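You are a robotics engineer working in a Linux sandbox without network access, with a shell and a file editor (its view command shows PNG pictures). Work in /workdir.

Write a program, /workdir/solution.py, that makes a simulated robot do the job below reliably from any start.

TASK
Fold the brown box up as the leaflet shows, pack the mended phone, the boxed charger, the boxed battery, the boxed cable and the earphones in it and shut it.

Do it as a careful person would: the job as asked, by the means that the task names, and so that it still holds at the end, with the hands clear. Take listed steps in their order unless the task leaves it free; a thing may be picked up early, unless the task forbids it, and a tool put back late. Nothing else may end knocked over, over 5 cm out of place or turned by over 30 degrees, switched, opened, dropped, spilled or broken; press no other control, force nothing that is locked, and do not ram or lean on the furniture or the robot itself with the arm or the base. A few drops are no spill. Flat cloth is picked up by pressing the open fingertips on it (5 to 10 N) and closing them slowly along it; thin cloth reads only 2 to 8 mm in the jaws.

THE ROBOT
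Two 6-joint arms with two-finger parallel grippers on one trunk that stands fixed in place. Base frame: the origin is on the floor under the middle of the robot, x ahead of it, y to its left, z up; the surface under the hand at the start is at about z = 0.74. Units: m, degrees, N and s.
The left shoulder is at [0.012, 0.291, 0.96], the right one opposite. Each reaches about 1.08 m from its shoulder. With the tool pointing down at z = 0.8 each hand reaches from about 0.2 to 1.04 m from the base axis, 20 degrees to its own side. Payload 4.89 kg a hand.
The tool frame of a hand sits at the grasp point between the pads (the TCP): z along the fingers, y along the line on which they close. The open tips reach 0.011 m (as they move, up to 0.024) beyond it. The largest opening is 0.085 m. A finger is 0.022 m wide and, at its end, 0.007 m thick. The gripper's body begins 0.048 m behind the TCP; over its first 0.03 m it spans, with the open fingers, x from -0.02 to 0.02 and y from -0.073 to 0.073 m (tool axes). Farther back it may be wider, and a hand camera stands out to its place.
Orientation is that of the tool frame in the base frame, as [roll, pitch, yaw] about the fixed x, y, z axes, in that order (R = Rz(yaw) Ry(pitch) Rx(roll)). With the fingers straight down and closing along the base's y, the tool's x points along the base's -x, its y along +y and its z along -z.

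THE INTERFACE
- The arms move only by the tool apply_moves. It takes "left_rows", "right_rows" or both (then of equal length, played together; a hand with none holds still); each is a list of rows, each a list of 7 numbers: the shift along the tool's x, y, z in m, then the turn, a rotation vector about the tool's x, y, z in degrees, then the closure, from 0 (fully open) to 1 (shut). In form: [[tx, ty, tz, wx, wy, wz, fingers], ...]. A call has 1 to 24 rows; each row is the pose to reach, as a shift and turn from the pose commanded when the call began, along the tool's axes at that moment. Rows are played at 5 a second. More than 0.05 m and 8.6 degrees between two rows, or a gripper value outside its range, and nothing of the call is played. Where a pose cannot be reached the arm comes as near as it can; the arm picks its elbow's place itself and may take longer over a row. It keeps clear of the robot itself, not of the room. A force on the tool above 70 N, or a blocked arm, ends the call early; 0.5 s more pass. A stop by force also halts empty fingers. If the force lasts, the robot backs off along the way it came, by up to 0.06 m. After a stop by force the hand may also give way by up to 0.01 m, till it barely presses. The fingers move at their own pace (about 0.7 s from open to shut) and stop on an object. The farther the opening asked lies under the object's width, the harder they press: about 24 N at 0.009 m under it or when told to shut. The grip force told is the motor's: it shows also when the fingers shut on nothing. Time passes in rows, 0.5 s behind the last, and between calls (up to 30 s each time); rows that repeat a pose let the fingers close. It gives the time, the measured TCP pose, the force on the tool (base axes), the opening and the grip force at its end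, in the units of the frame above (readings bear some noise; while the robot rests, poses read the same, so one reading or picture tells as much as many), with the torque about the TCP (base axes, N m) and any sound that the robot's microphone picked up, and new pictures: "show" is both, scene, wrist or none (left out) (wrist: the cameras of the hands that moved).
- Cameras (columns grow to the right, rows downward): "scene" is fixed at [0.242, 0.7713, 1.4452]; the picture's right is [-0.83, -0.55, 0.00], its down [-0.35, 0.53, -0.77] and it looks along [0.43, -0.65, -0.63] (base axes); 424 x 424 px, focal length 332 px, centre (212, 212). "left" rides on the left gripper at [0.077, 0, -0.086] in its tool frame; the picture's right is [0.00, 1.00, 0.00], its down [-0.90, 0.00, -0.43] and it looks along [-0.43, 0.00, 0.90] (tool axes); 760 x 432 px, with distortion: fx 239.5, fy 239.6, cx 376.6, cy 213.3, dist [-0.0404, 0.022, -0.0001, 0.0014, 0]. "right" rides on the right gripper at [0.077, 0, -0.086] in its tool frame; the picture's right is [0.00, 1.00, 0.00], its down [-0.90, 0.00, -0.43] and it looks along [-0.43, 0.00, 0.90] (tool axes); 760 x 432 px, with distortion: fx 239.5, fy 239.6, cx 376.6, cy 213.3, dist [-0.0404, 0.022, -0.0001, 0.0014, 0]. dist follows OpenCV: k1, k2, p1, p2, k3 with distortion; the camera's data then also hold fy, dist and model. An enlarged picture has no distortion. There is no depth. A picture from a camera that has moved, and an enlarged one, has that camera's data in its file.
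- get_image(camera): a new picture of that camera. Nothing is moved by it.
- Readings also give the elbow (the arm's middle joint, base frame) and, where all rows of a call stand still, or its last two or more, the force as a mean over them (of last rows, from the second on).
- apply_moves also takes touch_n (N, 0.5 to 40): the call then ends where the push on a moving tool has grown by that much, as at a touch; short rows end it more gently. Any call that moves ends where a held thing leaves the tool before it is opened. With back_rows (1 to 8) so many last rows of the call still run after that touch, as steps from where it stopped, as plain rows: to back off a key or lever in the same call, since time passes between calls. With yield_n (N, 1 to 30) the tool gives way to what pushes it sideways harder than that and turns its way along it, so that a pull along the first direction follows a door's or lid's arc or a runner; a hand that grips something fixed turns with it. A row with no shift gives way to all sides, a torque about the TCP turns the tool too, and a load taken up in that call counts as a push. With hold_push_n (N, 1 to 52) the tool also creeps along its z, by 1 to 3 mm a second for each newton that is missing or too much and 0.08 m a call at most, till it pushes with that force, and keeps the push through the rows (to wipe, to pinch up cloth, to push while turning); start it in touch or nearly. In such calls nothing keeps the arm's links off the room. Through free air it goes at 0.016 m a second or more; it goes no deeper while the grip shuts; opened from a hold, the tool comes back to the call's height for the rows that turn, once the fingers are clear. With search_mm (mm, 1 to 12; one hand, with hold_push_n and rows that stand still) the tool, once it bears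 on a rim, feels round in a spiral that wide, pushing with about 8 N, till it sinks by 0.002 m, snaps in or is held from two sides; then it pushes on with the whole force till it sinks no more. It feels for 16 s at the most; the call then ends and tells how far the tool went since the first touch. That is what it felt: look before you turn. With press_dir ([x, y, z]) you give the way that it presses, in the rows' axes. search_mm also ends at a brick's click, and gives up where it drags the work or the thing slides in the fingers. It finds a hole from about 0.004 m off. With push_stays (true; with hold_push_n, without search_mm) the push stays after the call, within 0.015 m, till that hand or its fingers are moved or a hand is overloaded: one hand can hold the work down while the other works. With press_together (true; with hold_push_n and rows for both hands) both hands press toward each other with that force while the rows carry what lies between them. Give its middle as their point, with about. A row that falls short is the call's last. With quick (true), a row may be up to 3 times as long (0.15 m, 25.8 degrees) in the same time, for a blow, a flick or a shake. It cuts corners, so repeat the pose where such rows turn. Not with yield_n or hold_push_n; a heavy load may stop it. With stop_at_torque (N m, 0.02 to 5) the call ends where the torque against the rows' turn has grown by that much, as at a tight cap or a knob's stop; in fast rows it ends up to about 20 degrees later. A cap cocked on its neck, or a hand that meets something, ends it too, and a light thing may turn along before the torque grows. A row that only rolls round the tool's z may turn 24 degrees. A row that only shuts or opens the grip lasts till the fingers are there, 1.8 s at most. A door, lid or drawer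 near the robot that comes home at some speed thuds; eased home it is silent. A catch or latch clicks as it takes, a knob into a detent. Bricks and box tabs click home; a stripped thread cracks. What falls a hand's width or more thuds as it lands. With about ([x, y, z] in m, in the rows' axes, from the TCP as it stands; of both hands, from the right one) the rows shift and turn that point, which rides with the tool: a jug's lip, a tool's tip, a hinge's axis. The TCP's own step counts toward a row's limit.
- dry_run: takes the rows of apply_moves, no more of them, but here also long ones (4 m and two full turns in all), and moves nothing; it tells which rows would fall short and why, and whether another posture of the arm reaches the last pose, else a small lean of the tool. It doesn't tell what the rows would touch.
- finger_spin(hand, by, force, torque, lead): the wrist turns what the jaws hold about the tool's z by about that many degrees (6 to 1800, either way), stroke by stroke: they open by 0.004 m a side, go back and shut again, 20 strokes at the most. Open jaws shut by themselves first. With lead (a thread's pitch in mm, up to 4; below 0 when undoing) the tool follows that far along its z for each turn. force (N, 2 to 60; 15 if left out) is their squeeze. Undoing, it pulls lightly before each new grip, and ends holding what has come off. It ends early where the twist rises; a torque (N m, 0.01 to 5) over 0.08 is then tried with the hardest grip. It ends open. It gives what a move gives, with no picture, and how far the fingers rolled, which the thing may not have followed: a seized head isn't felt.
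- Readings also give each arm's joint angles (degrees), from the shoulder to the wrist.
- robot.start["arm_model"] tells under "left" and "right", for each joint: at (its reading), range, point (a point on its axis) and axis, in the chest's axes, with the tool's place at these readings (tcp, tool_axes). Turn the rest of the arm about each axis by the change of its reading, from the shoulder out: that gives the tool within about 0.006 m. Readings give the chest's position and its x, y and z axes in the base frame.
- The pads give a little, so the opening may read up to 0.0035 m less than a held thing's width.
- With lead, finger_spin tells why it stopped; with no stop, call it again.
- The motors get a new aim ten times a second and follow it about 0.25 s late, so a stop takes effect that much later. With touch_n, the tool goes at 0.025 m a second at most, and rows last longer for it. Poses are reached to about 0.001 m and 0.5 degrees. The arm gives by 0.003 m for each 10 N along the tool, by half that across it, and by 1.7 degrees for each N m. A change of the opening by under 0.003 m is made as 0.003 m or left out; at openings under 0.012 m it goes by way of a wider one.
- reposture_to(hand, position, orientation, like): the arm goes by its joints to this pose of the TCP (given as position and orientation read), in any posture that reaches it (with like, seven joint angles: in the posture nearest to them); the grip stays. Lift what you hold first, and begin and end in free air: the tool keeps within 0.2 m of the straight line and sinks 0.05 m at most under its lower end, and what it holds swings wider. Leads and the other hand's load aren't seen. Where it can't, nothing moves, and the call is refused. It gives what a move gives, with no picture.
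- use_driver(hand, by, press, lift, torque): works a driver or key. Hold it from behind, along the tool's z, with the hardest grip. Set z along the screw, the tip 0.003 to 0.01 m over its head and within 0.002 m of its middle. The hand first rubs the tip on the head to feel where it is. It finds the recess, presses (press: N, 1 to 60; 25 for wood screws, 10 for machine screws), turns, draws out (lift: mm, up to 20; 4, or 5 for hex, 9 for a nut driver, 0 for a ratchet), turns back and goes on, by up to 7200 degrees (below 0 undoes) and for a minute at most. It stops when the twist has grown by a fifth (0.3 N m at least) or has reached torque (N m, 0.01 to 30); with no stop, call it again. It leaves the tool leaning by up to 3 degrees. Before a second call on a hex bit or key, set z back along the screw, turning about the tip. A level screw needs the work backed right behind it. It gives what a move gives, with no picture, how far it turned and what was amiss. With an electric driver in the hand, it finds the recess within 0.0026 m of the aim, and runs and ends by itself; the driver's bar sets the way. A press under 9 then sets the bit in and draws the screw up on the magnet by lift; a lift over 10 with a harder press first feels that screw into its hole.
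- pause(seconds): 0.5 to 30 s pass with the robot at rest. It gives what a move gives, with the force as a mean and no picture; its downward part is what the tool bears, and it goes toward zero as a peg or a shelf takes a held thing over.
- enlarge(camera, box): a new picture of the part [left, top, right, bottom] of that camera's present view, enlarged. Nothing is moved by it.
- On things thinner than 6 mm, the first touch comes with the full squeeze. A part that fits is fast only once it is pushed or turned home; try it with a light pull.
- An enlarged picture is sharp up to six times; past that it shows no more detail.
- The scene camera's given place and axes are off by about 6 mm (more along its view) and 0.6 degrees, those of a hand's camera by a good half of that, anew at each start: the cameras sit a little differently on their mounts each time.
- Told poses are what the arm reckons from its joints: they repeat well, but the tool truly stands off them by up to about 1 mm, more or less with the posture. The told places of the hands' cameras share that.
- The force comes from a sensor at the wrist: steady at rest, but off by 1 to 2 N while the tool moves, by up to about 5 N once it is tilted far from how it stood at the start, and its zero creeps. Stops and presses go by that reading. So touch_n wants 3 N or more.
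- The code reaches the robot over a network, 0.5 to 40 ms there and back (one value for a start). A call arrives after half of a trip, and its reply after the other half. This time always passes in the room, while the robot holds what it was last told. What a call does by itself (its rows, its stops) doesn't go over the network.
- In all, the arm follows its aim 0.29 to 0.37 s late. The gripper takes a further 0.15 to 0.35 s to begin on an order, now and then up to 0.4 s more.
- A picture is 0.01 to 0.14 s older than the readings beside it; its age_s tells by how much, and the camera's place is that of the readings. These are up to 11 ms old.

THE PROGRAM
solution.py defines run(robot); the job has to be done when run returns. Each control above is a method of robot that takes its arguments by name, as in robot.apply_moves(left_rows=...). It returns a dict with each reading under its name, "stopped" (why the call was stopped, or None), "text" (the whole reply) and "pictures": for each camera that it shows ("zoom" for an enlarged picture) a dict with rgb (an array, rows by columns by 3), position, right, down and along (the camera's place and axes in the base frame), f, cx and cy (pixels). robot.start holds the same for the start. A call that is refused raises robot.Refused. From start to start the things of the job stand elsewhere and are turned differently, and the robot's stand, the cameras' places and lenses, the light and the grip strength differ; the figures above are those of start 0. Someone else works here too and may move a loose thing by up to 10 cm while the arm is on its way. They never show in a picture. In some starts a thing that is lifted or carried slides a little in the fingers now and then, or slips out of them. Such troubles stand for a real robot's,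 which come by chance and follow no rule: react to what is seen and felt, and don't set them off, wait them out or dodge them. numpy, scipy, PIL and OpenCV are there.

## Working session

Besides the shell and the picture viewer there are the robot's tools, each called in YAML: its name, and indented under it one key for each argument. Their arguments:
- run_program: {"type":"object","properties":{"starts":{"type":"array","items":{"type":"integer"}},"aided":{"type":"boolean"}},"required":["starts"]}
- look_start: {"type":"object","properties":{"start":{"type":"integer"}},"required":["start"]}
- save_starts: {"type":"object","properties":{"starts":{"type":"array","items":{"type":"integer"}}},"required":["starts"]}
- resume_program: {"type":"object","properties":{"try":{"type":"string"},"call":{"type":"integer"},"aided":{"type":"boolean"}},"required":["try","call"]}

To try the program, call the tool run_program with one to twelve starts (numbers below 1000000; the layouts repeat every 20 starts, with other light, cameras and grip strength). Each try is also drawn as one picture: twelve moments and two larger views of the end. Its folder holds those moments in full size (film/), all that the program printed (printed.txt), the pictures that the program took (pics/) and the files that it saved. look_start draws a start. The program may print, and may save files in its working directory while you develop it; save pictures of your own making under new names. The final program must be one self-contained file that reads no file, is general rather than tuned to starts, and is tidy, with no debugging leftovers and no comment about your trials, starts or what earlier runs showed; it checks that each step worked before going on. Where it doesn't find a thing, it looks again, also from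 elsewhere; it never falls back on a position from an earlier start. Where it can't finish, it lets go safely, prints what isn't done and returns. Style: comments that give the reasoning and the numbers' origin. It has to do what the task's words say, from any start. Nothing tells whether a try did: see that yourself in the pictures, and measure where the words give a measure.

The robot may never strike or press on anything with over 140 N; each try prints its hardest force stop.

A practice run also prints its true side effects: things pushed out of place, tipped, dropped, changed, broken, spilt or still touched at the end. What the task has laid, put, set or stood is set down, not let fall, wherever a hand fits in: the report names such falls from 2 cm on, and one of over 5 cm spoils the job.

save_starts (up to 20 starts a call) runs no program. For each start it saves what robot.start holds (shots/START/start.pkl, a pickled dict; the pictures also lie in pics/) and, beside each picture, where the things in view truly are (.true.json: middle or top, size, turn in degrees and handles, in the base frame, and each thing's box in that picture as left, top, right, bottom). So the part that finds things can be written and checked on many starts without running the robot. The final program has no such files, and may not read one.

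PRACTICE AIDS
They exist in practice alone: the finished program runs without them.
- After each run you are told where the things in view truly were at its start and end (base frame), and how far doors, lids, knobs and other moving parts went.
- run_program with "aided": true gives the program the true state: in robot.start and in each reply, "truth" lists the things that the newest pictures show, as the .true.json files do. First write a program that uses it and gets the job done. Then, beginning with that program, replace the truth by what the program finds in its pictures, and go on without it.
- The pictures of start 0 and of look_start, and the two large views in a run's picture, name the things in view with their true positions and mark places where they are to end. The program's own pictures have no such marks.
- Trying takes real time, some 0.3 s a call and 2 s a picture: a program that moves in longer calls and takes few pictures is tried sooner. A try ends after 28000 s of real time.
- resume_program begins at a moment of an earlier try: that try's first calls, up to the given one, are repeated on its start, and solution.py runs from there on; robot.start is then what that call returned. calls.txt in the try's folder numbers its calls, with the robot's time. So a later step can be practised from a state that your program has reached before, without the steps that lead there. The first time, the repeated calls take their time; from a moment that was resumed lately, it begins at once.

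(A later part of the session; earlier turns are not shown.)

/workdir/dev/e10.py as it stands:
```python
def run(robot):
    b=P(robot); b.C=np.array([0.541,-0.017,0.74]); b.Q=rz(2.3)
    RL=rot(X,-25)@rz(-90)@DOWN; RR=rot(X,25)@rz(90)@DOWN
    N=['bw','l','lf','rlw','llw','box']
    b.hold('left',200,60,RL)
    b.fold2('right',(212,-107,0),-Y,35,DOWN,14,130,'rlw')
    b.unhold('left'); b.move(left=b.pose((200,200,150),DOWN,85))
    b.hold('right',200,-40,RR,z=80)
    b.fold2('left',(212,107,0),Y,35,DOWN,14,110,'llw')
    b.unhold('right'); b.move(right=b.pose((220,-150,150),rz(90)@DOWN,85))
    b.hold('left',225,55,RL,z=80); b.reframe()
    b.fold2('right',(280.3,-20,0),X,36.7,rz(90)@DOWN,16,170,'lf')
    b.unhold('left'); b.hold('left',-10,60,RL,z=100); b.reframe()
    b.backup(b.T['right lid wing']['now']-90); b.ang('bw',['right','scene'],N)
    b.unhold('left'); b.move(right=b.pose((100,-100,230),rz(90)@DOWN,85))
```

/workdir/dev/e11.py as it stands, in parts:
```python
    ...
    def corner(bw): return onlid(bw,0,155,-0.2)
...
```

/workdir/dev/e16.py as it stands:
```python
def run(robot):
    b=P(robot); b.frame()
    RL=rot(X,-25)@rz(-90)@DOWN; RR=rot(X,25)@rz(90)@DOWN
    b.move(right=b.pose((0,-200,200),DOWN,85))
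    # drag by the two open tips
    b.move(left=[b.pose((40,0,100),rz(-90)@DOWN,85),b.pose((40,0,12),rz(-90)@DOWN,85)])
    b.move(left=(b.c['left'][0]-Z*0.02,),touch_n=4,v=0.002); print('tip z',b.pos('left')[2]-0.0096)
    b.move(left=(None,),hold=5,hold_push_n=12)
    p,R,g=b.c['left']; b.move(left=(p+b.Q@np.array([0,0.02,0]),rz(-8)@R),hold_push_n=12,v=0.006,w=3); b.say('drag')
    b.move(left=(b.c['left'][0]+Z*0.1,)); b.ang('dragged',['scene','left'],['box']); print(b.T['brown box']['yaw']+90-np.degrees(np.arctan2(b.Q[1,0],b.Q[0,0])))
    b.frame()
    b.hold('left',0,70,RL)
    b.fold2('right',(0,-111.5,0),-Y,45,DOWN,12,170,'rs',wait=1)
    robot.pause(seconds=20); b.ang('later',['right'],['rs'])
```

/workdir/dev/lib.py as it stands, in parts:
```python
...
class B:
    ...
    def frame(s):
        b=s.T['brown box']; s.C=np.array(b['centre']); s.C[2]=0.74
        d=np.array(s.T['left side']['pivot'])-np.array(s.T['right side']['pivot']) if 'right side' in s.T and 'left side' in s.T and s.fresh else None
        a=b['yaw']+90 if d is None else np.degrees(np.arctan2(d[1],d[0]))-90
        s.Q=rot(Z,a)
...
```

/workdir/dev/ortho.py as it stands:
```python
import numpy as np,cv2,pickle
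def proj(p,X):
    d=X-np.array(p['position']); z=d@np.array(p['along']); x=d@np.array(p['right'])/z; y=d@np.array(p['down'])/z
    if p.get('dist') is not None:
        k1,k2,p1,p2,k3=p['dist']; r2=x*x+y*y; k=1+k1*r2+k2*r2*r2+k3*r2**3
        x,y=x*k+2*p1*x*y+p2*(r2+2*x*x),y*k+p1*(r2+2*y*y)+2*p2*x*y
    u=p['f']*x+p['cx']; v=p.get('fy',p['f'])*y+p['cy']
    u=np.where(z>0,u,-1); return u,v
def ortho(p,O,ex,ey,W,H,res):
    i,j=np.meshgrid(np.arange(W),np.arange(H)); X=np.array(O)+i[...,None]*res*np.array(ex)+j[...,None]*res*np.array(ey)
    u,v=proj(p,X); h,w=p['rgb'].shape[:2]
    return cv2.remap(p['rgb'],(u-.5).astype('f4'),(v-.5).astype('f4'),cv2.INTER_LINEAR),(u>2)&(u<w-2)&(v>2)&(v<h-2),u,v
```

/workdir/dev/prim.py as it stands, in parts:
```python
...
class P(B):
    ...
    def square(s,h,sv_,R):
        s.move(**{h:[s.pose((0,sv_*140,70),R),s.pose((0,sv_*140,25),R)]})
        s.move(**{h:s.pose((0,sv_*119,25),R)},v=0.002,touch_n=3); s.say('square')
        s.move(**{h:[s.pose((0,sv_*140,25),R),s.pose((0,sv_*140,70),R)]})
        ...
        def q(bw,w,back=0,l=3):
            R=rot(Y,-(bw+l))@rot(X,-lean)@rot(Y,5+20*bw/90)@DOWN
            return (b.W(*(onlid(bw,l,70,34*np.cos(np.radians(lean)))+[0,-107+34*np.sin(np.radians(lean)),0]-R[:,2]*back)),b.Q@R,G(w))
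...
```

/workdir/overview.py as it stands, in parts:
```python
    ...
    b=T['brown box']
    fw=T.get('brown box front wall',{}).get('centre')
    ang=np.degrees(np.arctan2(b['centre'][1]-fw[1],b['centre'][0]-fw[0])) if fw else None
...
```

View /workdir/pics/blank.png

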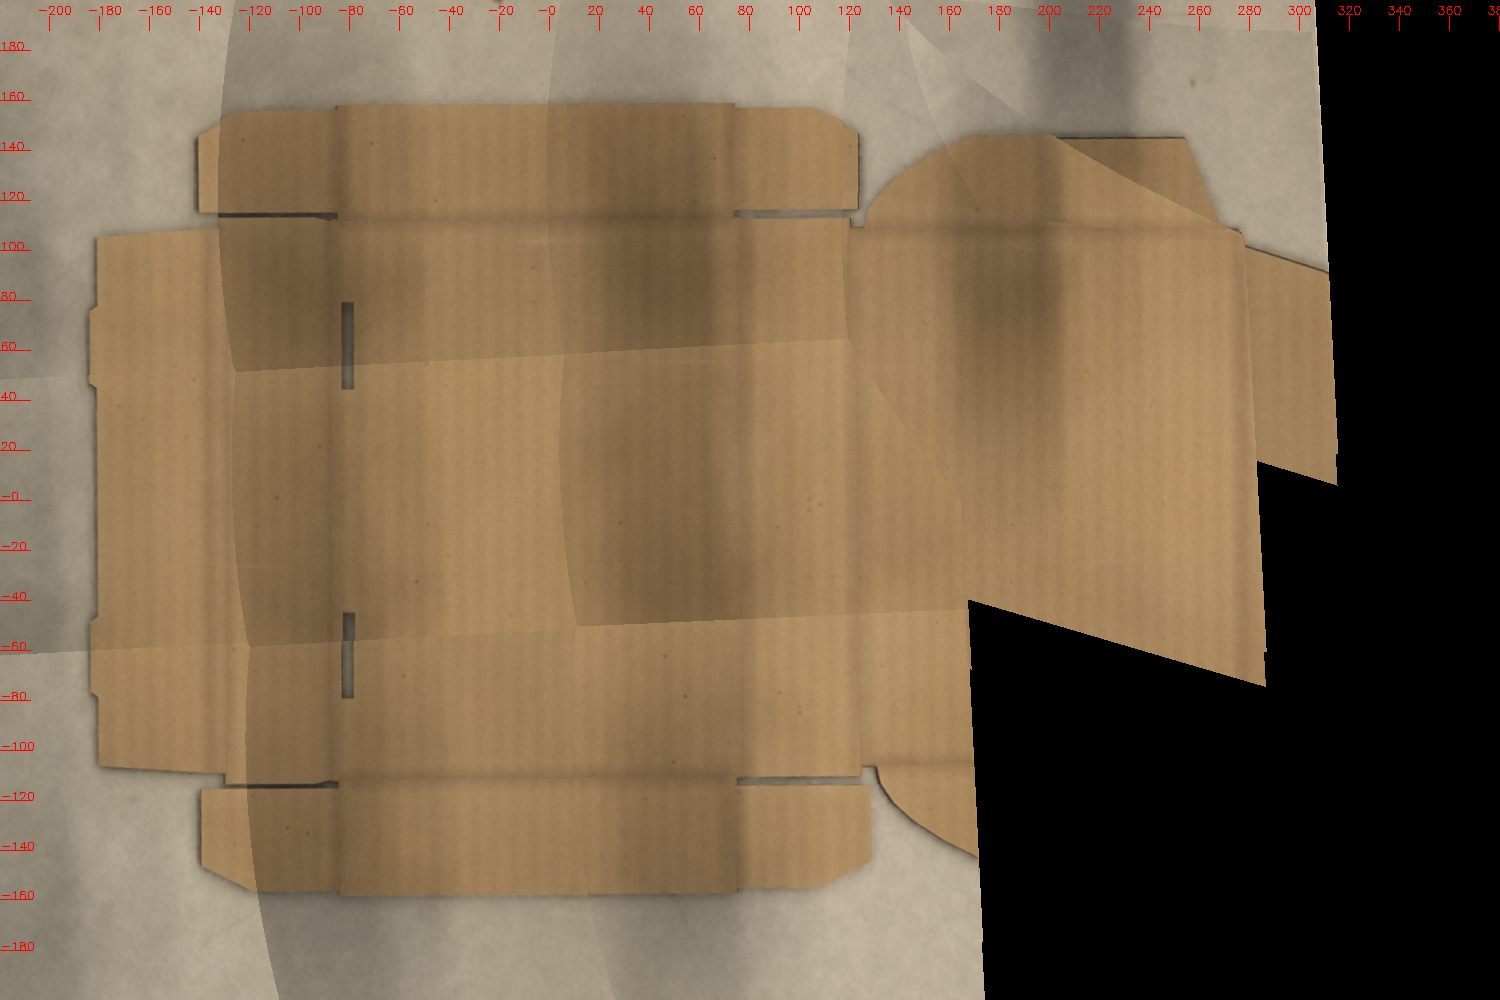

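```bash
cd /workdir; python3 - <<'E'
import pickle,numpy as np,json,cv2,sys
sys.path.insert(0,'dev')
from ortho import *
from PIL import Image
T=[]
for s in (0,2,3,5,6,9,10,13,15,16,18,19):
    S=pickle.load(open(f'shots/{s}/start.pkl','rb'))
    th={}
    for c in ['scene','left','right']:
        for t in json.load(open(f'shots/{s}/pics/000_{c}.true.json'))['things']: th.setdefault(t['name'],t)
    c=np.mean([th[n]['centre'] for n in th if n in('mended phone','boxed charger','boxed battery','boxed cable','earphones')],0)
    best=None
    for h in('left','right'):
        p=S['pictures'][h]; im,ok,u,v=ortho(p,(c[0]+.16,c[1]+.16,0.762),(0,-1,0),(-1,0,0),320,320,0.001)
        sc=(im.max(2)>90)[60:260,60:260].mean()*0+np.abs(np.diff(u,axis=1)).mean()+np.abs(np.diff(v,axis=1)).mean()-(v.mean()>260)*(abs(u.mean()-377)<260)
        if best is None or sc>best[0]: best=(sc,im)
    T.append(best[1])
Image.fromarray(np.vstack([np.hstack(T[i:i+4]) for i in range(0,12,4)])).save('pics/t.png')
E
ls runs/041_start12/pics | tail -8; ls runs/042_start12/film
```

```text
284_right.json
284_right.png
293_right.json
293_right.png
303_right.json
303_right.png
313_right.json
313_right.png
00_411s.png
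01_433s.png
02_433s.png
03_459s.png
04_483s.png
05_483s.png
06_490s.png
07_490s.png
08_518s.png
09_557s.png
10_557s.png
11_557s.png
```

View /workdir/pics/t.png

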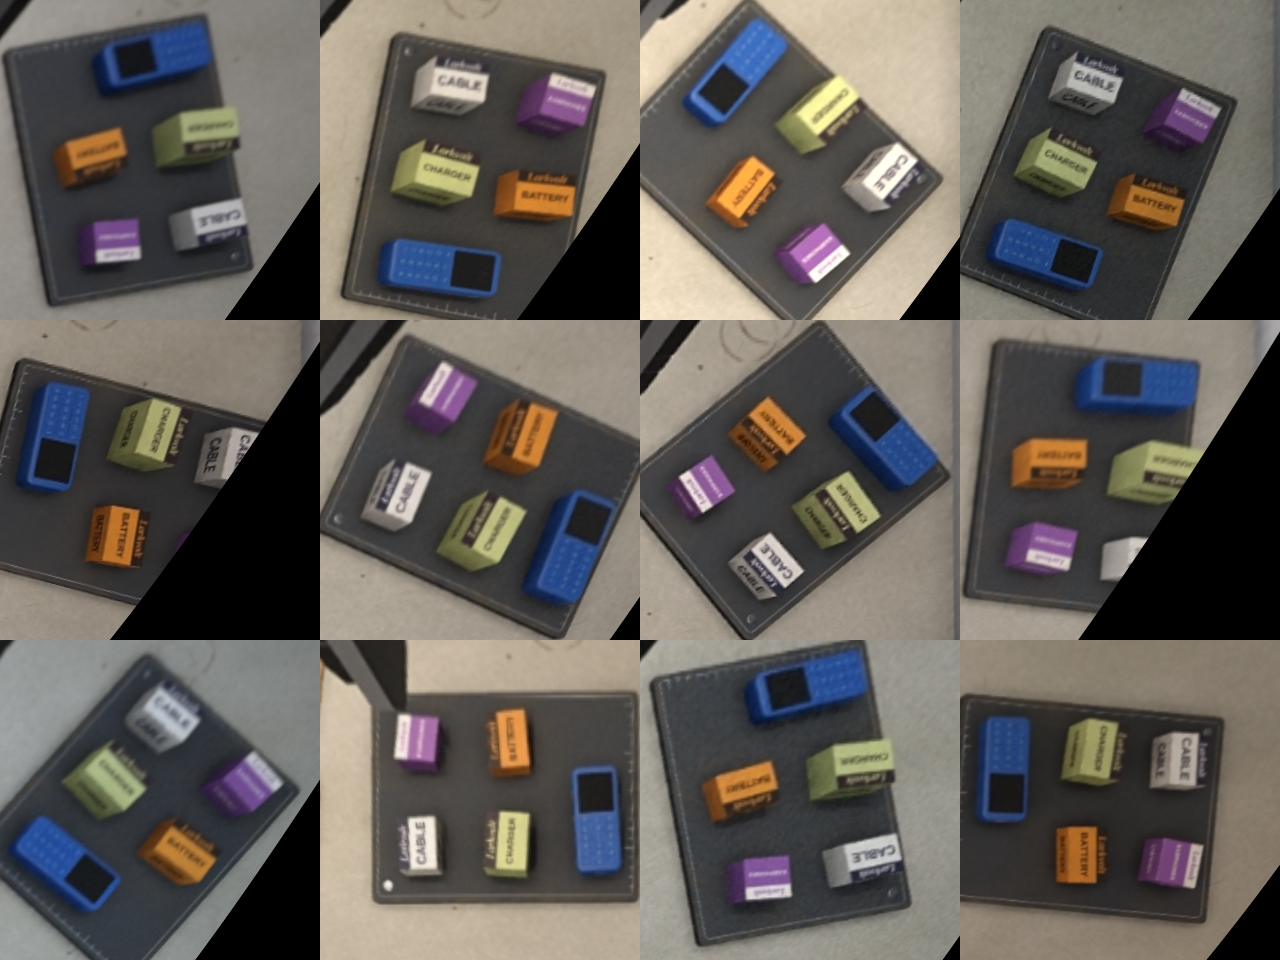

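```bash
mkdir -p /workdir/src; cd /workdir/src; cat > a_head.py <<'E'
"""Fold the brown box as its leaflet shows, pack the five things in it and shut it.

Lengths in the robot's base frame are in metres. Lengths on the box are in millimetres, in the box's
own frame: u from the front wall to the back wall, v to the left, z up, origin under the middle of the
base. Angles are in degrees; a crease reads 0 when flat and 90 when folded square.
"""
import itertools
from collections import namedtuple

import cv2
import numpy as np
from scipy import ndimage
from scipy.spatial import cKDTree
from scipy.spatial.transform import Rotation

X, Y, Z = np.eye(3)
DOWN = np.diag([-1.0, 1.0, -1.0])   # fingers down, closing along y, camera toward -x
HANDS = ('left', 'right')
OTHER = {'left': 'right', 'right': 'left'}
TABLE = 0.74                        # height of the bench top, from the robot's description
OPEN = 85.0                         # widest opening of the jaws, mm

Pose = namedtuple('Pose', 'p R w')  # TCP position, tool axes as columns, opening in mm


class Failed(Exception):
    """A step that could not be done."""


def unit(v):
    return v / np.linalg.norm(v, axis=-1, keepdims=True)


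def turn(axis, degrees):
    return cv2.Rodrigues(unit(np.asarray(axis, float)) * np.radians(degrees))[0]


def heading(degrees):
    return np.array([np.cos(np.radians(degrees)), np.sin(np.radians(degrees)), 0.0])


def lean(toward, degrees):
    """The rotation that leans the top of an upright tool toward a level direction."""
    return turn(np.cross(Z, toward), degrees)


def wrap(degrees):
    return (degrees + 180) % 360 - 180


def angle_between(a, b):
    return np.degrees(np.arccos(np.clip((np.trace(a.T @ b) - 1) / 2, -1, 1)))


def tip_length(w):
    """How far the fingertips reach past the TCP, in mm: the fingers swing on an arc as they close."""
    return 9.6 + 13.8 * np.sqrt(max(0.0, 1 - (w / OPEN) ** 2))


def raised(pose, metres):
    return pose._replace(p=pose.p + Z * metres)


E
cat > b_arm.py <<'E'
# ---------------------------------------------------------------------------------------------- arms

class Arm:
    """Closed-form posture of one arm (elbow up) and a hull of balls round it.

    The robot keeps clear of itself but not of the room, and its wrist stands out 0.19 m sideways from
    the tool, so poses are checked against this hull before they are used.
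    """
    UPPER, FORE, WRIST, TOOL, OFFSET = 0.425, 0.392, 0.1, 0.242, 0.134   # from robot.start['arm_model']
    RADII = np.array([.056] * 4 + [.058] * 2 + [.042] * 6 + [.043] * 7 + [.042] + [.028] + [.024] * 2
                     + [.016] * 2 + [.011] * 2)
    FOREARM, HAND, FINGERS = slice(6, 13), slice(19, 27), slice(23, 27)

    def __init__(self, start, name):
        self.base = np.array(start['chest position']) + start['arm_model'][name]['point'][0]
        self.inward = -1.0 if name == 'left' else 1.0

    def plane(self, p, z):
        """The wrist centre, the arm plane's forward and inward directions and the fifth joint's axis."""
        wrist = p - self.TOOL * z
        d = wrist - self.base
        far = np.maximum(np.hypot(d[..., 0], d[..., 1]), self.OFFSET)
        swing = np.arctan2(d[..., 1], d[..., 0]) - self.inward * np.arcsin(self.OFFSET / far)
        ahead = np.stack([np.cos(swing), np.sin(swing), 0 * swing], -1)
        left = np.cross(Z, ahead)
        return wrist, ahead, self.inward * left, unit(np.cross(z, left))

    def roll(self, p, R):
        """The last joint's angle: 0 with the camera toward the arm."""
        axis, x, z = self.plane(p, R[..., 2])[3], R[..., 0], R[..., 2]
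        return np.degrees(np.arctan2((np.cross(-axis, x) * z).sum(-1), (-axis * x).sum(-1)))

    def hull(self, poses):
        """Ball centres for each pose, and by how much (m) each pose lies inside the arm's own limits."""
        p, R = np.array([q.p for q in poses]), np.array([q.R for q in poses])
        half = np.array([[q.w / 2000] for q in poses])
        x, y, z = R[..., 0], R[..., 1], R[..., 2]
        wrist, ahead, inward, axis = self.plane(p, z)
        d = wrist - self.WRIST * axis - self.base
        out, up = (d * ahead).sum(-1), d[:, 2]
        span = np.hypot(out, up)
        rise = np.arctan2(up, out) + np.arccos(np.clip(
            (self.UPPER ** 2 + span ** 2 - self.FORE ** 2) / (2 * self.UPPER * span), -1, 1))
        elbow = self.base + self.UPPER * (np.cos(rise)[:, None] * ahead + np.sin(rise)[:, None] * Z)
        end = self.base + out[:, None] * ahead + up[:, None] * Z
        balls = [self.base + k * (elbow - self.base) + 0.138 * inward for k in (0.4, 0.6, 0.8, 1.0)]
        balls += [elbow + k * inward for k in (0.027, 0.085)]
        balls += [elbow + k * (end - elbow) + 0.007 * inward for k in np.arange(1, 7) / 7]
        balls += [end + k * inward for k in (-0.013, 0.035, 0.085, 0.134)]
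        balls += [wrist - 0.05 * axis, wrist - 0.015 * z, wrist + 0.06 * z, p - 0.095 * z]
        balls += [p + 0.077 * x - 0.092 * z]
        for back, wide in ((0.05, 0.025 + half * 0.6), (0.022, 0.008 + half), (-0.005, 0.001 + half)):
            balls += [p - back * z + wide * y, p - back * z - wide * y]
        balls = np.stack(balls, 1)
        own = gaps(balls[:, self.HAND], self.RADII[self.HAND], balls[:, self.FOREARM], self.RADII[self.FOREARM])
        # The elbow stays 15 degrees short of straight and the last joint 10 degrees short of its stops.
        return balls, np.min([0.81 - span, span - 0.2, (165 - abs(self.roll(p, R))) / 1000, own], 0)

    def line(self, a, b):
        """Poses from a to b, one per row, that take the last joint the way round that it can go."""
        rolls = self.roll(a.p, a.R), self.roll(b.p, b.R)
        count = 1
        while True:
            k = np.arange(count + 1)[:, None] / count
            p, z = a.p + k * (b.p - a.p), unit(a.R[:, 2] + k * (b.R[:, 2] - a.R[:, 2]))
            axis, roll = self.plane(p, z)[3], np.radians(rolls[0] + k * (rolls[1] - rolls[0]))
            x = -axis * np.cos(roll) - np.cross(z, axis) * np.sin(roll)
            R = np.stack([x, np.cross(z, x), z], -1)
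            if np.linalg.norm(p[1] - p[0]) <= 0.04 and max(map(angle_between, R, R[1:])) <= 7.5:
                return [Pose(pi, Ri, b.w) for pi, Ri in zip(p[1:], R[1:])]
            count += 1 + count // 8


def gaps(a, radii_a, b, radii_b):
    """The narrowest gap between two sets of balls; leading axes broadcast."""
    d = np.linalg.norm(a[..., :, None, :] - b[..., None, :, :], axis=-1)
    return (d - radii_a[:, None] - radii_b).min((-1, -2))


E
cat > c_card.py <<'E'
# ---------------------------------------------------------------------------------------------- the box

CARD = 3.0      # thickness; the creases lie at half of it
Panel = namedtuple('Panel', 'parent hinge out outline')


def named(side, part):
    return ('left ' if side > 0 else 'right ') + part


def die_cut():
    """The flat blank, measured from overhead pictures: each panel's crease, way out and outline."""
    def across(*half):
        return list(half) + [(u, -v) for u, v in reversed(half)]

    panels = {
        'base': (None, (0, 0), X, across((-81.5, 111.5), (81.5, 111.5))),
        'front wall': ('base', (-81.5, 0), -X, across((-81.5, 112), (-126.5, 112))),
        'wall top': ('front wall', (-126.5, 0), -X, across((-126.5, 109), (-133.3, 109))),
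        'inner wall': ('wall top', (-133.3, 0), -X, across(
            (-133.3, 108.5), (-177.5, 106), (-177.5, 78), (-180.5, 76), (-180.5, 48), (-177.5, 46))),
        'back wall': ('base', (81.5, 0), X, across((81.5, 111.5), (126.8, 111.5))),
        'lid': ('back wall', (126.8, 0), X, across((126.8, 107), (280.3, 107))),
        'flap': ('lid', (280.3, 0), X, across((280.3, 101), (317, 90))),
    }
    for s in (1, -1):
        for part, parent, hinge, out, outline in (
                ('side', 'base', (0, 111.5), s * Y, [(-79.7, 111.5), (-79.7, 156.7), (79.7, 156.7), (79.7, 111.5)]),
                ('front ear', named(s, 'side'), (-78.2, 0), -X,
                 [(-78.2, 114), (-134.8, 114), (-134.8, 144), (-115, 155.3), (-78.2, 155.3)]),
                ('back ear', named(s, 'side'), (78.2, 0), X,
                 [(78.2, 114), (129.4, 114), (129.4, 144), (111, 155.3), (78.2, 155.3)]),
                ('wing', 'lid', (0, 107), s * Y,
                 [(132, 107), (134, 114), (141, 123), (156, 133), (174, 142), (260, 142), (275, 107)])):
            panels[named(s, part)] = (parent, (hinge[0], s * hinge[1]), out, [(u, s * v) for u, v in outline])
    return {name: Panel(parent, np.array([*hinge, CARD / 2]), out, np.array(outline, float))
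            for name, (parent, hinge, out, outline) in panels.items()}


PANELS = die_cut()


def rim_samples():
    """Points every 6 mm round each panel: the panel's index, the point and the way along the rim."""
    rows = []
    for index, panel in enumerate(PANELS.values()):
        for a, b in zip(panel.outline, np.roll(panel.outline, -1, 0)):
            count = int(np.linalg.norm(b - a) // 6)
            rows += [[index, *(a + (b - a) * (k + 0.5) / count), 0, *unit(b - a), 0] for k in range(count)]
    rows = np.array(rows)
    return rows[:, 0].astype(int), rows[:, 1:4], rows[:, 4:]


RIM_PANEL, RIM_POINT, RIM_WAY = rim_samples()


class Box(dict):
    """Where the box is ('x', 'y', 'yaw') and how far each crease is folded (by the panel's name)."""

    @classmethod
    def flat(cls, x, y, yaw):
        return cls({'x': x, 'y': y, 'yaw': yaw, **dict.fromkeys(PANELS, 0.0)})

    def but(self, changes):
        return Box({**self, **changes})

    @property
    def axes(self):
        return turn(Z, self['yaw'])

    def world(self, points):
        return np.array([self['x'], self['y'], TABLE]) + np.asarray(points) @ self.axes.T / 1000

    def local(self, points):
        return (points - self.world([0, 0, 0])) @ self.axes * 1000

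    def frames(self):
        """For each panel the rotation and shift that take it from the flat blank into the box's frame."""
        frames = {None: (np.eye(3), np.zeros(3))}
        for name, panel in PANELS.items():
            R, t = frames[panel.parent]
            bend = turn([panel.out[1], -panel.out[0], 0], self[name])
            frames[name] = (R @ bend, t + R @ (panel.hinge - bend @ panel.hinge))
        del frames[None]
        return frames

    def place(self, panels, points):
        """Points of the flat blank, each on the panel of that index, in the base frame."""
        R, t = (np.array(part)[panels] for part in zip(*self.frames().values()))
        return self.world(np.einsum('nij,nj->ni', R, points) + t)

    def rim(self):
        return self.place(RIM_PANEL, RIM_POINT + Z * CARD / 2)

    def slabs(self):
        """Each panel's outline on its outer and its inner face, in the base frame."""
        return [[self.world(np.c_[panel.outline, np.full(len(panel.outline), z)] @ R.T + t) for z in (0, CARD)]
                for panel, (R, t) in zip(PANELS.values(), self.frames().values())]

    def pose(self, point, R, w=0.0, pad=None):
        """The pose that puts the fingertips at a point of the box's frame, with the tool's axes R in it.

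        With pad, a direction, it is the tip of the pad of the finger on that side that goes there.
        """
        side = 0 if pad is None else np.sign(R[:, 1] @ pad)
        return Pose(self.world(point - R @ [0, side * w / 2, tip_length(w)]), self.axes @ R, w)


E
cat > d_view.py <<'E'
# ---------------------------------------------------------------------------------------------- seeing the box

class View:
    """A picture freed of lens distortion, with its camera's place."""

    def __init__(self, picture, camera, mounts):
        self.camera, self.mounts = camera, mounts
        self.K = np.array([[picture['f'], 0, picture['cx'] - 0.5],
                           [0, picture.get('fy', picture['f']), picture['cy'] - 0.5], [0, 0, 1]])
        self.rgb = np.ascontiguousarray(picture['rgb'])
        if picture.get('dist') is not None:
            self.rgb = cv2.undistort(self.rgb, self.K, np.array(picture['dist'], float))
        self.told = (np.array(picture['position']),
                     np.array([picture['right'], picture['down'], picture['along']]).T)
        # Card is told from the bench by log(red / blue), which shade and exposure leave alone.
        smooth = cv2.GaussianBlur(self.rgb.astype(np.float32), (0, 0), 0.7) + 6
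        self.brown = np.log(smooth[..., 0] / smooth[..., 2])
        self.light = smooth.mean(-1)
        self.hidden = np.zeros(self.light.shape, np.uint8)
        if camera != 'scene':
            # The own fingers are the dark grey patch that comes in from the bottom of the picture.
            dark = (self.light < 0.42 * np.percentile(self.light, 75)) & (self.brown < 0.35)
            dark[:235] = False
            patches = ndimage.label(dark)[0]
            own = np.isin(patches, patches[-12:-4][patches[-12:-4] > 0])
            self.hidden = cv2.dilate(own.astype(np.uint8), np.ones((13, 13), np.uint8))

    @property
    def place(self):
        """The camera's position and axes, with the error of its mount (shift, then turn) taken out."""
        position, axes = self.told
        error = self.mounts[self.camera]
        return position + axes @ error[:3], axes @ cv2.Rodrigues(np.radians(error[3:]))[0]

    def project(self, points):
        position, axes = self.place
        d = (points - position) @ axes @ self.K.T
        return d[..., :2] / np.maximum(d[..., 2:], 0.01)

    def rays(self, pixels):
        return unit(np.c_[pixels, np.ones(len(pixels))] @ np.linalg.inv(self.K).T @ self.place[1].T)

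    def hide(self, balls, radii):
        """Leave out what lies behind these balls."""
        position, axes = self.place
        for ball, radius in zip(balls, radii):
            way = unit(ball - position)
            if way @ axes[:, 2] > 0.25:
                a = unit(np.cross(way, axes[:, 0]))
                ring = [ball + 1.15 * radius * (a * h[0] + np.cross(way, a) * h[1])
                        for h in map(heading, range(0, 360, 30))]
                fill(self.hidden, self.project(np.array(ring)))

    def read(self, image, pixels):
        """The image's values at these pixels; NaN outside the picture and where it is hidden."""
        flat = pixels.reshape(-1, 2)[:, ::-1].T
        values = ndimage.map_coordinates(image, flat, order=1, cval=np.nan)
        values[ndimage.map_coordinates(self.hidden, flat, order=0, cval=1) > 0] = np.nan
        return values.reshape(pixels.shape[:-1])

    def from_above(self, image, grid, z=TABLE):
        """The image as it lies on a level plane; NaN where that is not seen."""
        pixels = self.project(grid.points(z)).astype(np.float32)
        values = cv2.remap(image.astype(np.float32), pixels, None, cv2.INTER_LINEAR)
        values[cv2.remap(self.hidden, pixels, None, cv2.INTER_NEAREST, borderValue=1) > 0] = np.nan
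        return values

    def card(self):
        """Per pixel 1 for card, -1 for anything else and 0 for hidden; card reads 0.55 browner than the bench."""
        bench = np.percentile(self.brown[(self.hidden == 0) & (self.light > np.median(self.light))], 25)
        return np.clip((self.brown - bench - 0.33) / 0.1, -1, 1) * (self.hidden == 0)


class Grid:
    """A square map of the bench round a middle point: columns along x, rows along y."""

    def __init__(self, middle, reach, cell):
        self.cell, self.size = cell, 2 * int(reach / cell) + 1
        self.corner = np.array(middle[:2]) - cell * (self.size // 2)

    def points(self, z=TABLE):
        x, y = np.meshgrid(*(self.corner[:, None] + self.cell * np.arange(self.size)))
        return np.dstack([x, y, np.full_like(x, z)])

    def cells(self, points):
        return (points[..., :2] - self.corner) / self.cell

    def read(self, image, points):
        return ndimage.map_coordinates(image, self.cells(points).T[::-1], order=1, mode='nearest').T


def fill(image, polygon, value=1):
    cv2.fillPoly(image, [np.round(np.clip(polygon, -9000, 9000) * 8).astype(np.int32)], value, shift=3)


def silhouette(box, project, shape):
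    mask = np.zeros(shape, np.uint8)
    for outer, inner in box.slabs():
        for face in (outer, (outer + inner) / 2, inner):
            fill(mask, project(face))
    return mask


def outline_points(view, box):
    """The rim samples that lie on the box's silhouette: panel, point, pixel and outward normal."""
    mask = silhouette(box, view.project, view.light.shape).astype(np.float32)
    outer, inner, ahead = (view.project(box.place(RIM_PANEL, RIM_POINT + shift))
                           for shift in (0, Z * CARD, RIM_WAY))
    normal = unit((ahead - outer)[:, ::-1] * [1, -1] + 1e-9)
    reach = abs(((inner - outer) * normal).sum(1, keepdims=True)) / 2 + 2
    one, two = (view.read(mask, (outer + inner) / 2 + k * reach * normal) for k in (1, -1))
    normal *= np.where(one < two, 1, -1)[:, None]
    top = ((inner - outer) * normal).sum(1, keepdims=True) > 0
    pixel = np.where(top, inner, outer)
    keep = (abs(one - two) > 0.9) & (view.read(mask, pixel + 5 * normal) < 0.1)
    return RIM_PANEL[keep], (RIM_POINT + top * Z * CARD)[keep], pixel[keep], normal[keep]


def find_edges(view, pixel, normal, reach):
    """Along each normal, the offset in pixels of the best step from card to not card; NaN if there is none."""
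    offsets = np.arange(-reach - 2, reach + 2.1, 0.5)
    line = pixel[:, None] + offsets[:, None] * normal[:, None]
    along = normal[:, None, ::-1] * [1, -1]
    profile = np.mean([view.read(view.brown, line + k * along) for k in (-1.5, 0, 1.5)], 0)
    step = np.nan_to_num(profile[:, :-6] - profile[:, 6:])
    offsets = offsets[3:-3]
    best = np.argmax((np.minimum(step, 0.35) + 0.1 * step) * (1 - 0.3 * abs(offsets) / reach), 1)
    weight = np.maximum(step - 0.5 * step[np.arange(len(step)), best][:, None], 0) + 1e-9
    weight *= abs(offsets - offsets[best][:, None]) <= 2
    return np.where(step[np.arange(len(step)), best] > 0.17, weight @ offsets / weight.sum(1), np.nan)


POSE_DOUBT = {'x': 0.02, 'y': 0.02, 'yaw': 5.0}
MOUNT_DOUBT = [0.004] * 3 + [0.4] * 3   # the cameras' stated errors, m and degrees


def fit_box(views, box, creases=(), calibrate=False, reaches=(10, 5, 2.5, 2)):
    """Move the box, the named creases and, if asked, the camera mounts until the silhouette fits its edges.

    Returns the box and the share of the silhouette in view that lies on an edge.
    """
    keys = list(POSE_DOUBT) + list(creases)
    cameras = sorted({view.camera for view in views}) if calibrate else []
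    mounts = views[0].mounts
    doubt = np.array(list(POSE_DOUBT.values()) + [8.0] * len(creases) + MOUNT_DOUBT * len(cameras))
    prior = np.array([box[key] for key in keys] + [0.0] * 6 * len(cameras))
    values = np.concatenate([prior[:len(keys)]] + [mounts[camera] for camera in cameras])

    def unpack(values):
        mounts.update(zip(cameras, values[len(keys):].reshape(-1, 6)))
        return box.but(dict(zip(keys, values)))

    def misses(values):
        guess = unpack(values)
        return np.concatenate([((view.project(guess.place(panels, points)) - target) * normal).sum(1)
                               for view, panels, points, target, normal in matches])

    for reach in reaches:
        matches, sought = [], 0
        for view in views:
            panels, points, pixel, normal = outline_points(view, unpack(values))
            offset = find_edges(view, pixel, normal, reach)
            found = np.isfinite(offset)
            sought += len(offset)
            matches.append((view, panels[found], points[found],
                            (pixel + offset[:, None] * normal)[found], normal[found]))
        miss = misses(values)
        if len(miss) < 30:
            return box, 0.0
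        slope = np.array([(misses(values + step) - miss) * 100 for step in np.diag(doubt / 100)]).T
        change = np.zeros(len(values))
        for scale in np.geomspace(reach / 2, max(reach / 6, 0.6), 6):
            # Neighbouring samples err alike, so each counts as a quarter of an independent one.
            weight = 0.25 / (1 + ((miss + slope @ change) / scale) ** 2) ** 2
            change = -np.linalg.solve(slope.T * weight @ slope + np.eye(len(values)),
                                      slope.T * weight @ miss + (values - prior) / doubt)
        values = values + change * doubt
    return unpack(values), (abs(misses(values)) < 1.2).sum() / sought


def search_box(views, box, reach, yaws):
    """The likeliest places of the box within reach (m) of where it is thought to be, by its silhouette."""
    grid, patch = Grid(box.world([0, 0, 0]), reach + 0.4, 0.004), Grid(box.world([0, 0, 0]), 0.4, 0.004)
    maps = [np.nan_to_num(view.from_above(view.card(), grid)) for view in views]
    found = []
    for yaw in yaws:
        score = 0
        for view, seen in zip(views, maps):
            eye = view.place[0]
            inside = silhouette(box.but({'yaw': yaw}), lambda p: patch.cells(
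                eye + (p - eye) * (TABLE - eye[2]) / (p[:, 2:] - eye[2])), (patch.size, patch.size))
            around = cv2.dilate(inside, np.ones((15, 15), np.uint8))
            score = score + cv2.matchTemplate(seen, 2.0 * inside.astype(np.float32) - around, cv2.TM_CCORR)
        _, best, _, cell = cv2.minMaxLoc(score)
        x, y = grid.corner + grid.cell * (np.array(cell) + patch.size // 2)
        found.append((best, box.but({'x': x, 'y': y, 'yaw': wrap(yaw)})))
    found.sort(key=lambda entry: -entry[0])
    distinct = []
    for _, guess in found:
        if all(abs(wrap(guess['yaw'] - other['yaw'])) > 20 for other in distinct):
            distinct.append(guess)
    return distinct[:3]


E
cd /workdir; cat > dev/core.py <<'E'
import glob,pickle,json,time,sys
from PIL import Image
for f in sorted(glob.glob('/workdir/src/[a-y]_*.py')): exec(compile(open(f).read(),f,'exec'))
np.set_printoptions(precision=4,suppress=True,linewidth=200)
def start(s): return pickle.load(open(f'/workdir/shots/{s}/start.pkl','rb'))
def truth(s):
    T={}
    for c in ['scene','left','right']:
        for t in json.load(open(f'/workdir/shots/{s}/pics/000_{c}.true.json'))['things']: T.setdefault(t['name'],t)
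    return T
def truebox(T):
    b=T['brown box']; C=np.array(b['centre'][:2]); A=[];B=[]
    for n,t in T.items():
        k={'left side':(0,111.5),'right side':(0,-111.5),'front wall':(-81.5,0),'back wall':(81.5,0)}.get(n[10:])
        if k and 'pivot' in t: A.append(k); B.append(t['pivot'][:2])
    A=np.array(A+[(0,0)])/1000; B=np.array(B+[C]); a=A-A.mean(0); c=B-B.mean(0)
    th=np.degrees(np.arctan2((a[:,0]*c[:,1]-a[:,1]*c[:,0]).sum(),(a*c).sum())) if len(A)>2 else b['yaw']+90
    C=B.mean(0)-turn(Z,th)[:2,:2]@A.mean(0)
    box=Box.flat(C[0],C[1],th)
    for n,t in T.items():
        k=n[10:].replace('lid wing','wing').replace('lid flap','flap')
        if 'now' in t and k in PANELS: box[k]=t['now']
    return box
def overlay(view,box,scale=1):
    im=view.rgb.copy(); im[view.hidden>0]//=2; im[...,2][view.hidden>0]+=60
    im=cv2.resize(im,None,fx=scale,fy=scale,interpolation=cv2.INTER_CUBIC)
    _,_,px,n=outline_points(view,box); off=find_edges(view,px,n,2)
    for p,o in zip(px,off): cv2.circle(im,tuple(np.round((p+.5)*scale-.5).astype(int)),1,(0,255,0) if abs(o)<1.2 else (255,0,0),-1)
    return im
E
cat > dev/t1.py <<'E'
exec(open('/workdir/dev/core.py').read())
ims=[]
for s in range(20):
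    S=start(s); tb=truebox(truth(s)); m={c:np.zeros(6) for c in('left','right','scene')}
    V=[View(S['pictures'][c],c,m) for c in ('left','right','scene')]
    t=time.time()
    G=search_box(V,Box.flat(0.6,0,0),0.6,range(0,360,5)); t1=time.time()-t
    F=[fit_box(V,g) for g in G]; b,q=max(F,key=lambda f:f[1])
    b2,q2=fit_box(V,b,calibrate=True)
    print(s,[round(f[1],2) for f in F],'err',np.round([(b['x']-tb['x'])*1000,(b['y']-tb['y'])*1000,wrap(b['yaw']-tb['yaw'])],1),round(q2,2),np.round([(b2['x']-tb['x'])*1000,(b2['y']-tb['y'])*1000,wrap(b2['yaw']-tb['yaw'])],1),round(t1,1),round(time.time()-t,1))
    if s in(3,7,15,10): ims.append(np.hstack([overlay(v,b2) for v in V[:2]]))
Image.fromarray(np.vstack(ims)).save('pics/t.png')
E
python3 dev/t1.py
```

```text
0 [np.float64(0.72), np.float64(0.28), np.float64(0.09)] err [ 4.3 -0.3  0.1] 0.93 [ 6.  -1.9  0.1] 0.7 1.0
1 [np.float64(0.35), np.float64(0.22), np.float64(0.08)] err [3.  0.3 0.2] 0.88 [-0.2  1.6 -0.2] 0.7 1.0
2 [np.float64(0.6), np.float64(0.34), np.float64(0.14)] err [-7.2 -3.7 -0.3] 0.96 [-3.  -0.5 -0. ] 0.7 1.1
3 [np.float64(0.31), np.float64(0.17), np.float64(0.12)] err [-1.6 -0.7 -0.2] 0.73 [-4.5 -1.9  0.1] 0.7 1.1
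4 [np.float64(0.48), np.float64(0.21), np.float64(0.07)] err [-1.2  2.2 -0.1] 0.77 [ 1.1 -0.1 -0.3] 0.7 1.0
5 [np.float64(0.32), np.float64(0.23), np.float64(0.1)] err [3.6 5.4 0.3] 0.88 [ 6.5 -1.8 -0.3] 0.7 1.0
6 [np.float64(0.46), np.float64(0.31), np.float64(0.11)] err [-4.7  1.9 -0.4] 0.94 [-0.7 -0.4 -0.2] 0.7 1.0
7 [np.float64(0.46), np.float64(0.19), np.float64(0.11)] err [ 1.  -4.2 -0.3] 0.84 [-1.1 -4.9 -0.2] 0.7 1.0
8 [np.float64(0.33), np.float64(0.21), np.float64(0.11)] err [ 5.9  0.3 -0.5] 0.79 [ 3.  -0.7  0. ] 0.7 1.0
9 [np.float64(0.43), np.float64(0.25), np.float64(0.08)] err [ 7.6  4.3 -0. ] 0.85 [1.1 2.  0. ] 0.7 1.0
10 [np.float64(0.38), np.float64(0.21), np.float64(0.08)] err [ 1.5  1.2 -0.2] 0.78 [ 5.6 -1.6 -0.3] 0.7 1.0
11 [np.float64(0.42), np.float64(0.19), np.float64(0.08)] err [ 2.3  0.  -0.1] 0.94 [ 2.5 -3.3 -0.1] 0.7 1.1
12 [np.float64(0.56), np.float64(0.28), np.float64(0.09)] err [ 0.2  0.4 -0.5] 0.88 [-5.7 -3.1 -0.4] 0.7 1.0
13 [np.float64(0.45), np.float64(0.29), np.float64(0.15)] err [-5.5 -3.   0.4] 0.98 [ 1.  -3.1  0.2] 0.7 1.1
14 [np.float64(0.56), np.float64(0.28), np.float64(0.07)] err [-1.6 -4.  -0.5] 0.83 [ 0.2 -2.2 -0.1] 0.7 1.1
15 [np.float64(0.36), np.float64(0.23), np.float64(0.14)] err [-0.7  1.1  0.5] 0.87 [0.5 2.2 0.2] 0.7 1.1
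16 [np.float64(0.4), np.float64(0.21), np.float64(0.11)] err [ 1.7 -5.3 -0.4] 0.94 [1.8 0.3 0.1] 0.8 1.1
17 [np.float64(0.6), np.float64(0.3), np.float64(0.09)] err [-1.  -4.1  0.2] 0.88 [ 0.  -0.8  0.4] 0.7 1.1
18 [np.float64(0.44), np.float64(0.22), np.float64(0.08)] err [ 3.3 -3.6 -1.2] 0.87 [-1.2 -2.5  0.1] 0.8 1.1
19 [np.float64(0.61), np.float64(0.25), np.float64(0.08)] err [-1.8  6.6 -0.4] 0.81 [ 3.3  4.8 -0.1] 0.8 1.1
```

View /workdir/pics/t.png

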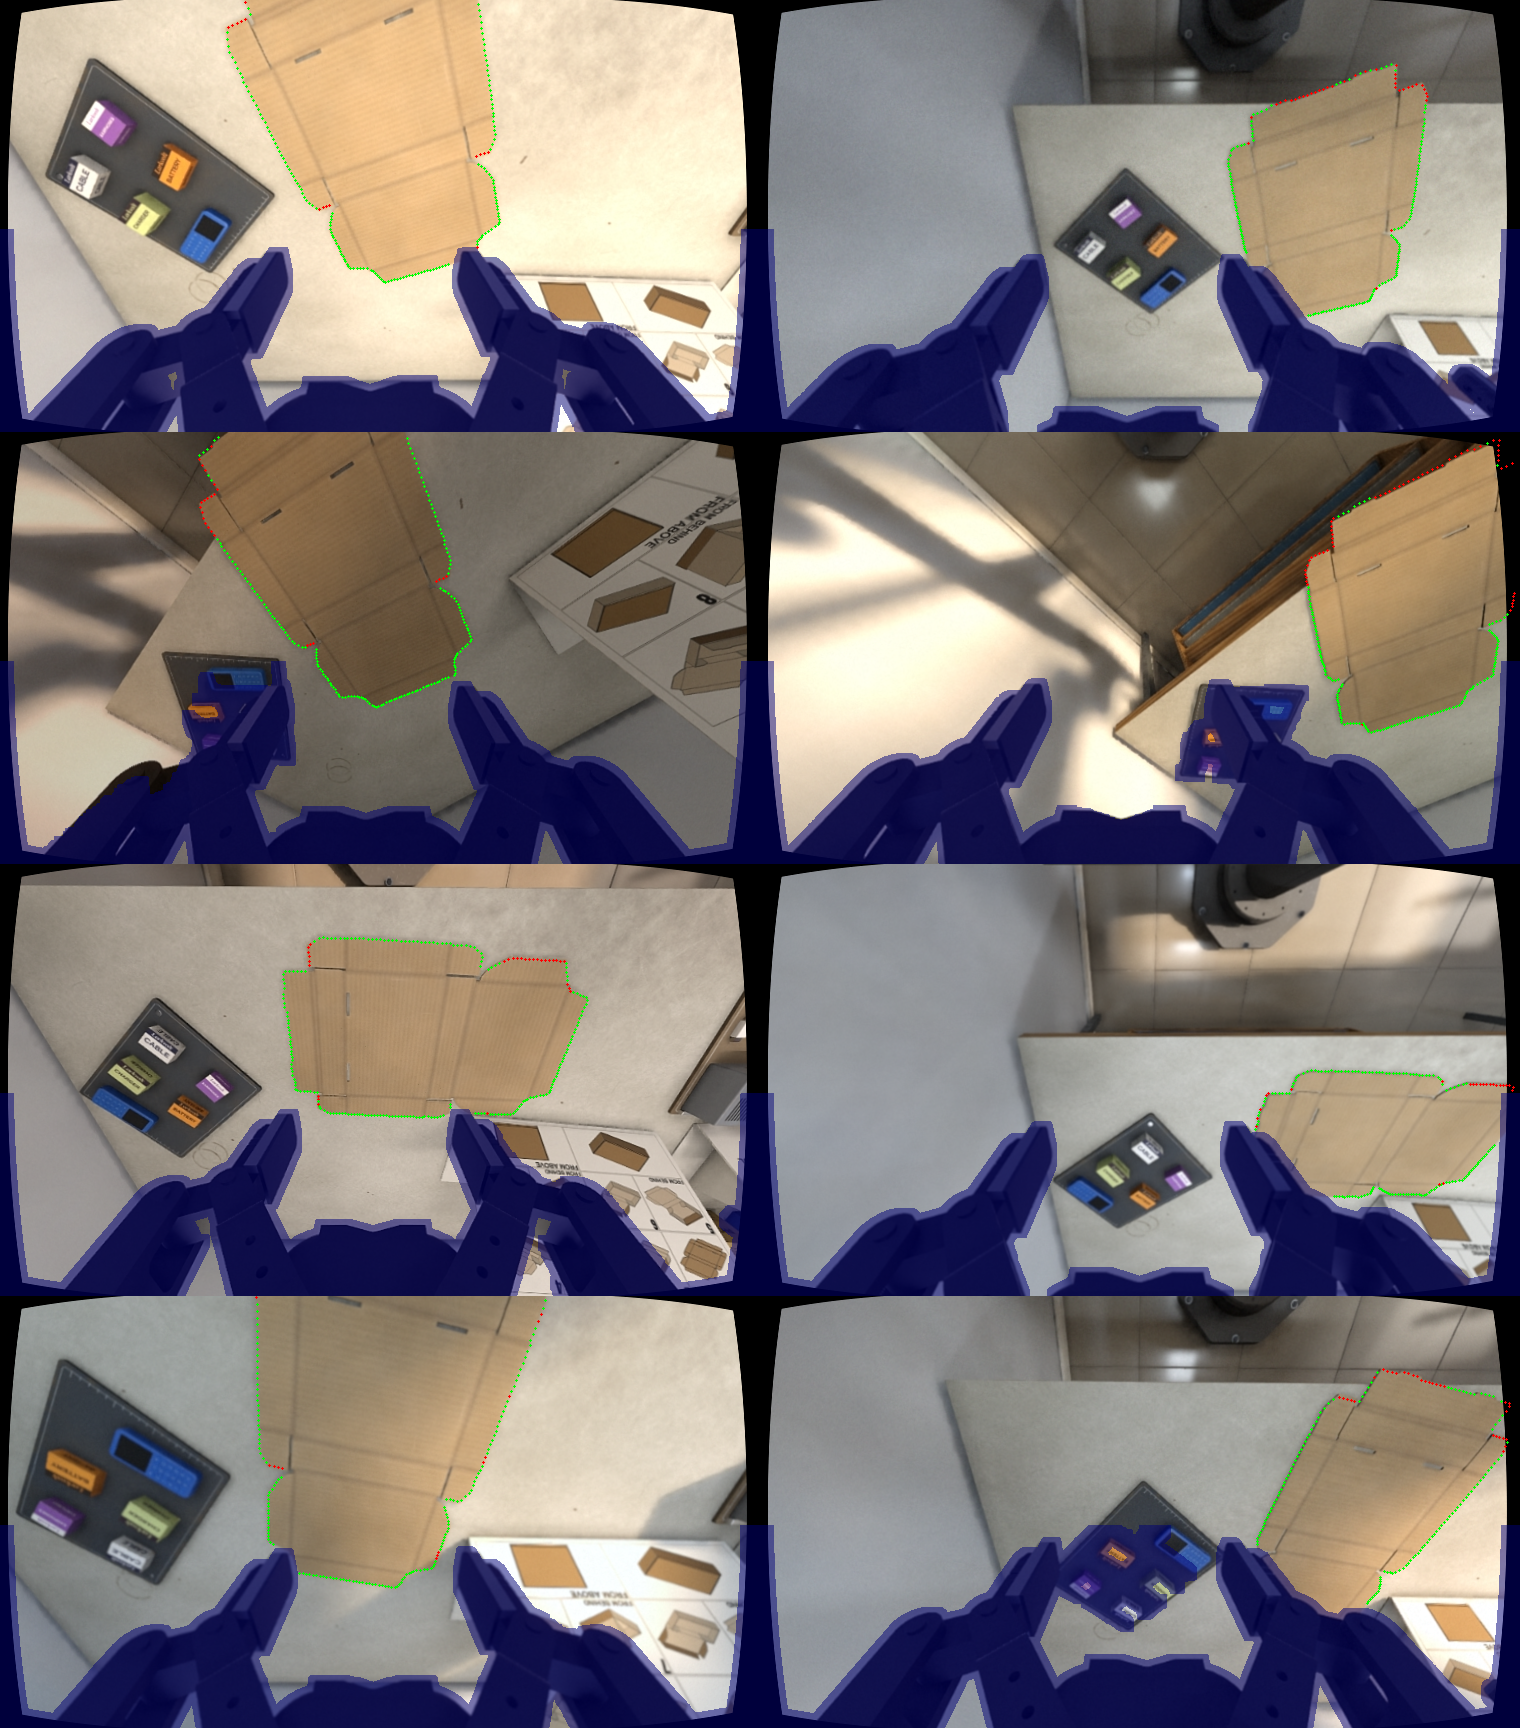

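```bash
cd /workdir; python3 - <<'E'
import re
s=open('src/d_view.py').read()
s=s.replace("""        self.rgb = np.ascontiguousarray(picture['rgb'])
        if picture.get('dist') is not None:
            self.rgb = cv2.undistort(self.rgb, self.K, np.array(picture['dist'], float))
""","""        lens = np.array(picture.get('dist') or [0] * 5, float)
        self.rgb = cv2.undistort(np.ascontiguousarray(picture['rgb']), self.K, lens)
        border = cv2.undistort(np.full(self.rgb.shape[:2], 255, np.uint8), self.K, lens) < 255
""").replace("picture.get('dist') or [0] * 5","[0] * 5 if picture.get('dist') is None else picture['dist']")
s=s.replace("self.hidden = np.zeros(self.light.shape, np.uint8)","self.hidden = cv2.dilate(border.astype(np.uint8), np.ones((5, 5), np.uint8))")
s=s.replace("self.hidden = cv2.dilate(own.astype","self.hidden |= cv2.dilate(own.astype")
open('src/d_view.py','w').write(s)
E
cat > dev/t2.py <<'E'
exec(open('/workdir/dev/core.py').read())
acc=np.zeros((700,1100)); cnt=np.zeros((700,1100))
for s in range(20):
    S=start(s); tb=truebox(truth(s)); m={c:np.zeros(6) for c in('left','right','scene')}
    POSE_DOUBT.update(x=0.0003,y=0.0003,yaw=0.1)
    for c in('left','right'):
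        v=View(S['pictures'][c],c,m); b,q=fit_box([v],tb,calibrate=True)
        if q<0.6: continue
        u,w=np.meshgrid(np.arange(1100)/2-200,175-np.arange(700)/2)
        for sg in(1,-1):
            P=b.world(np.dstack([u,sg*w,0*u+3])); px=v.project(P); val=v.read(v.card().astype('f4'),px)
            val=v.read(v.brown,px); lo,hi=np.nanpercentile(val,[8,60]); val=np.clip((val-lo)/(hi-lo),0,1)
            wt=np.isfinite(val)/np.linalg.norm(P-v.place[0],axis=-1)**6
            acc+=np.nan_to_num(val)*wt; cnt+=wt
im=(acc/cnt*255).astype('u1')
c=max(cv2.findContours((im>128).astype('u1'),cv2.RETR_EXTERNAL,cv2.CHAIN_APPROX_NONE)[0],key=len)
a=cv2.approxPolyDP(c,1.3,True)[:,0]; a=np.c_[a[:,0]/2-200,175-a[:,1]/2]; print(a[a[:,1]>0].tolist())
im=cv2.cvtColor(cv2.resize(im[:360],None,fx=1.6,fy=1.6),cv2.COLOR_GRAY2RGB)
for p in PANELS.values(): cv2.polylines(im,[np.round(np.c_[(p.outline[:,0]+200.25)*3.2,(175.25-p.outline[:,1])*3.2]).astype('i4')],True,(255,0,0),1)
Image.fromarray(im).save('pics/t.png')
E
python3 dev/t2.py
```

```text
[[-177.0, 104.0], [-177.5, 82.0], [-180.5, 75.0], [-180.5, 48.5], [-177.5, 41.5], [316.5, 87.5], [314.5, 90.5], [311.5, 92.0], [286.0, 100.0], [283.0, 101.5], [278.5, 107.0], [275.0, 108.0], [272.0, 111.0], [259.5, 141.5], [257.5, 143.0], [173.5, 143.5], [160.5, 137.5], [148.0, 129.5], [136.5, 118.5], [134.0, 115.0], [132.5, 110.5], [129.0, 109.5], [127.0, 111.5], [127.0, 113.0], [130.0, 116.0], [131.0, 118.5], [130.0, 144.0], [127.5, 146.5], [111.0, 154.5], [84.0, 154.5], [77.0, 156.5], [-56.0, 157.0], [-78.0, 156.5], [-81.5, 155.0], [-116.0, 155.0], [-134.0, 147.0], [-137.0, 144.0], [-137.5, 118.0], [-136.5, 115.5], [-129.5, 113.0], [-129.5, 111.5], [-131.5, 109.5], [-173.0, 106.5], [-176.0, 105.5]]
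```

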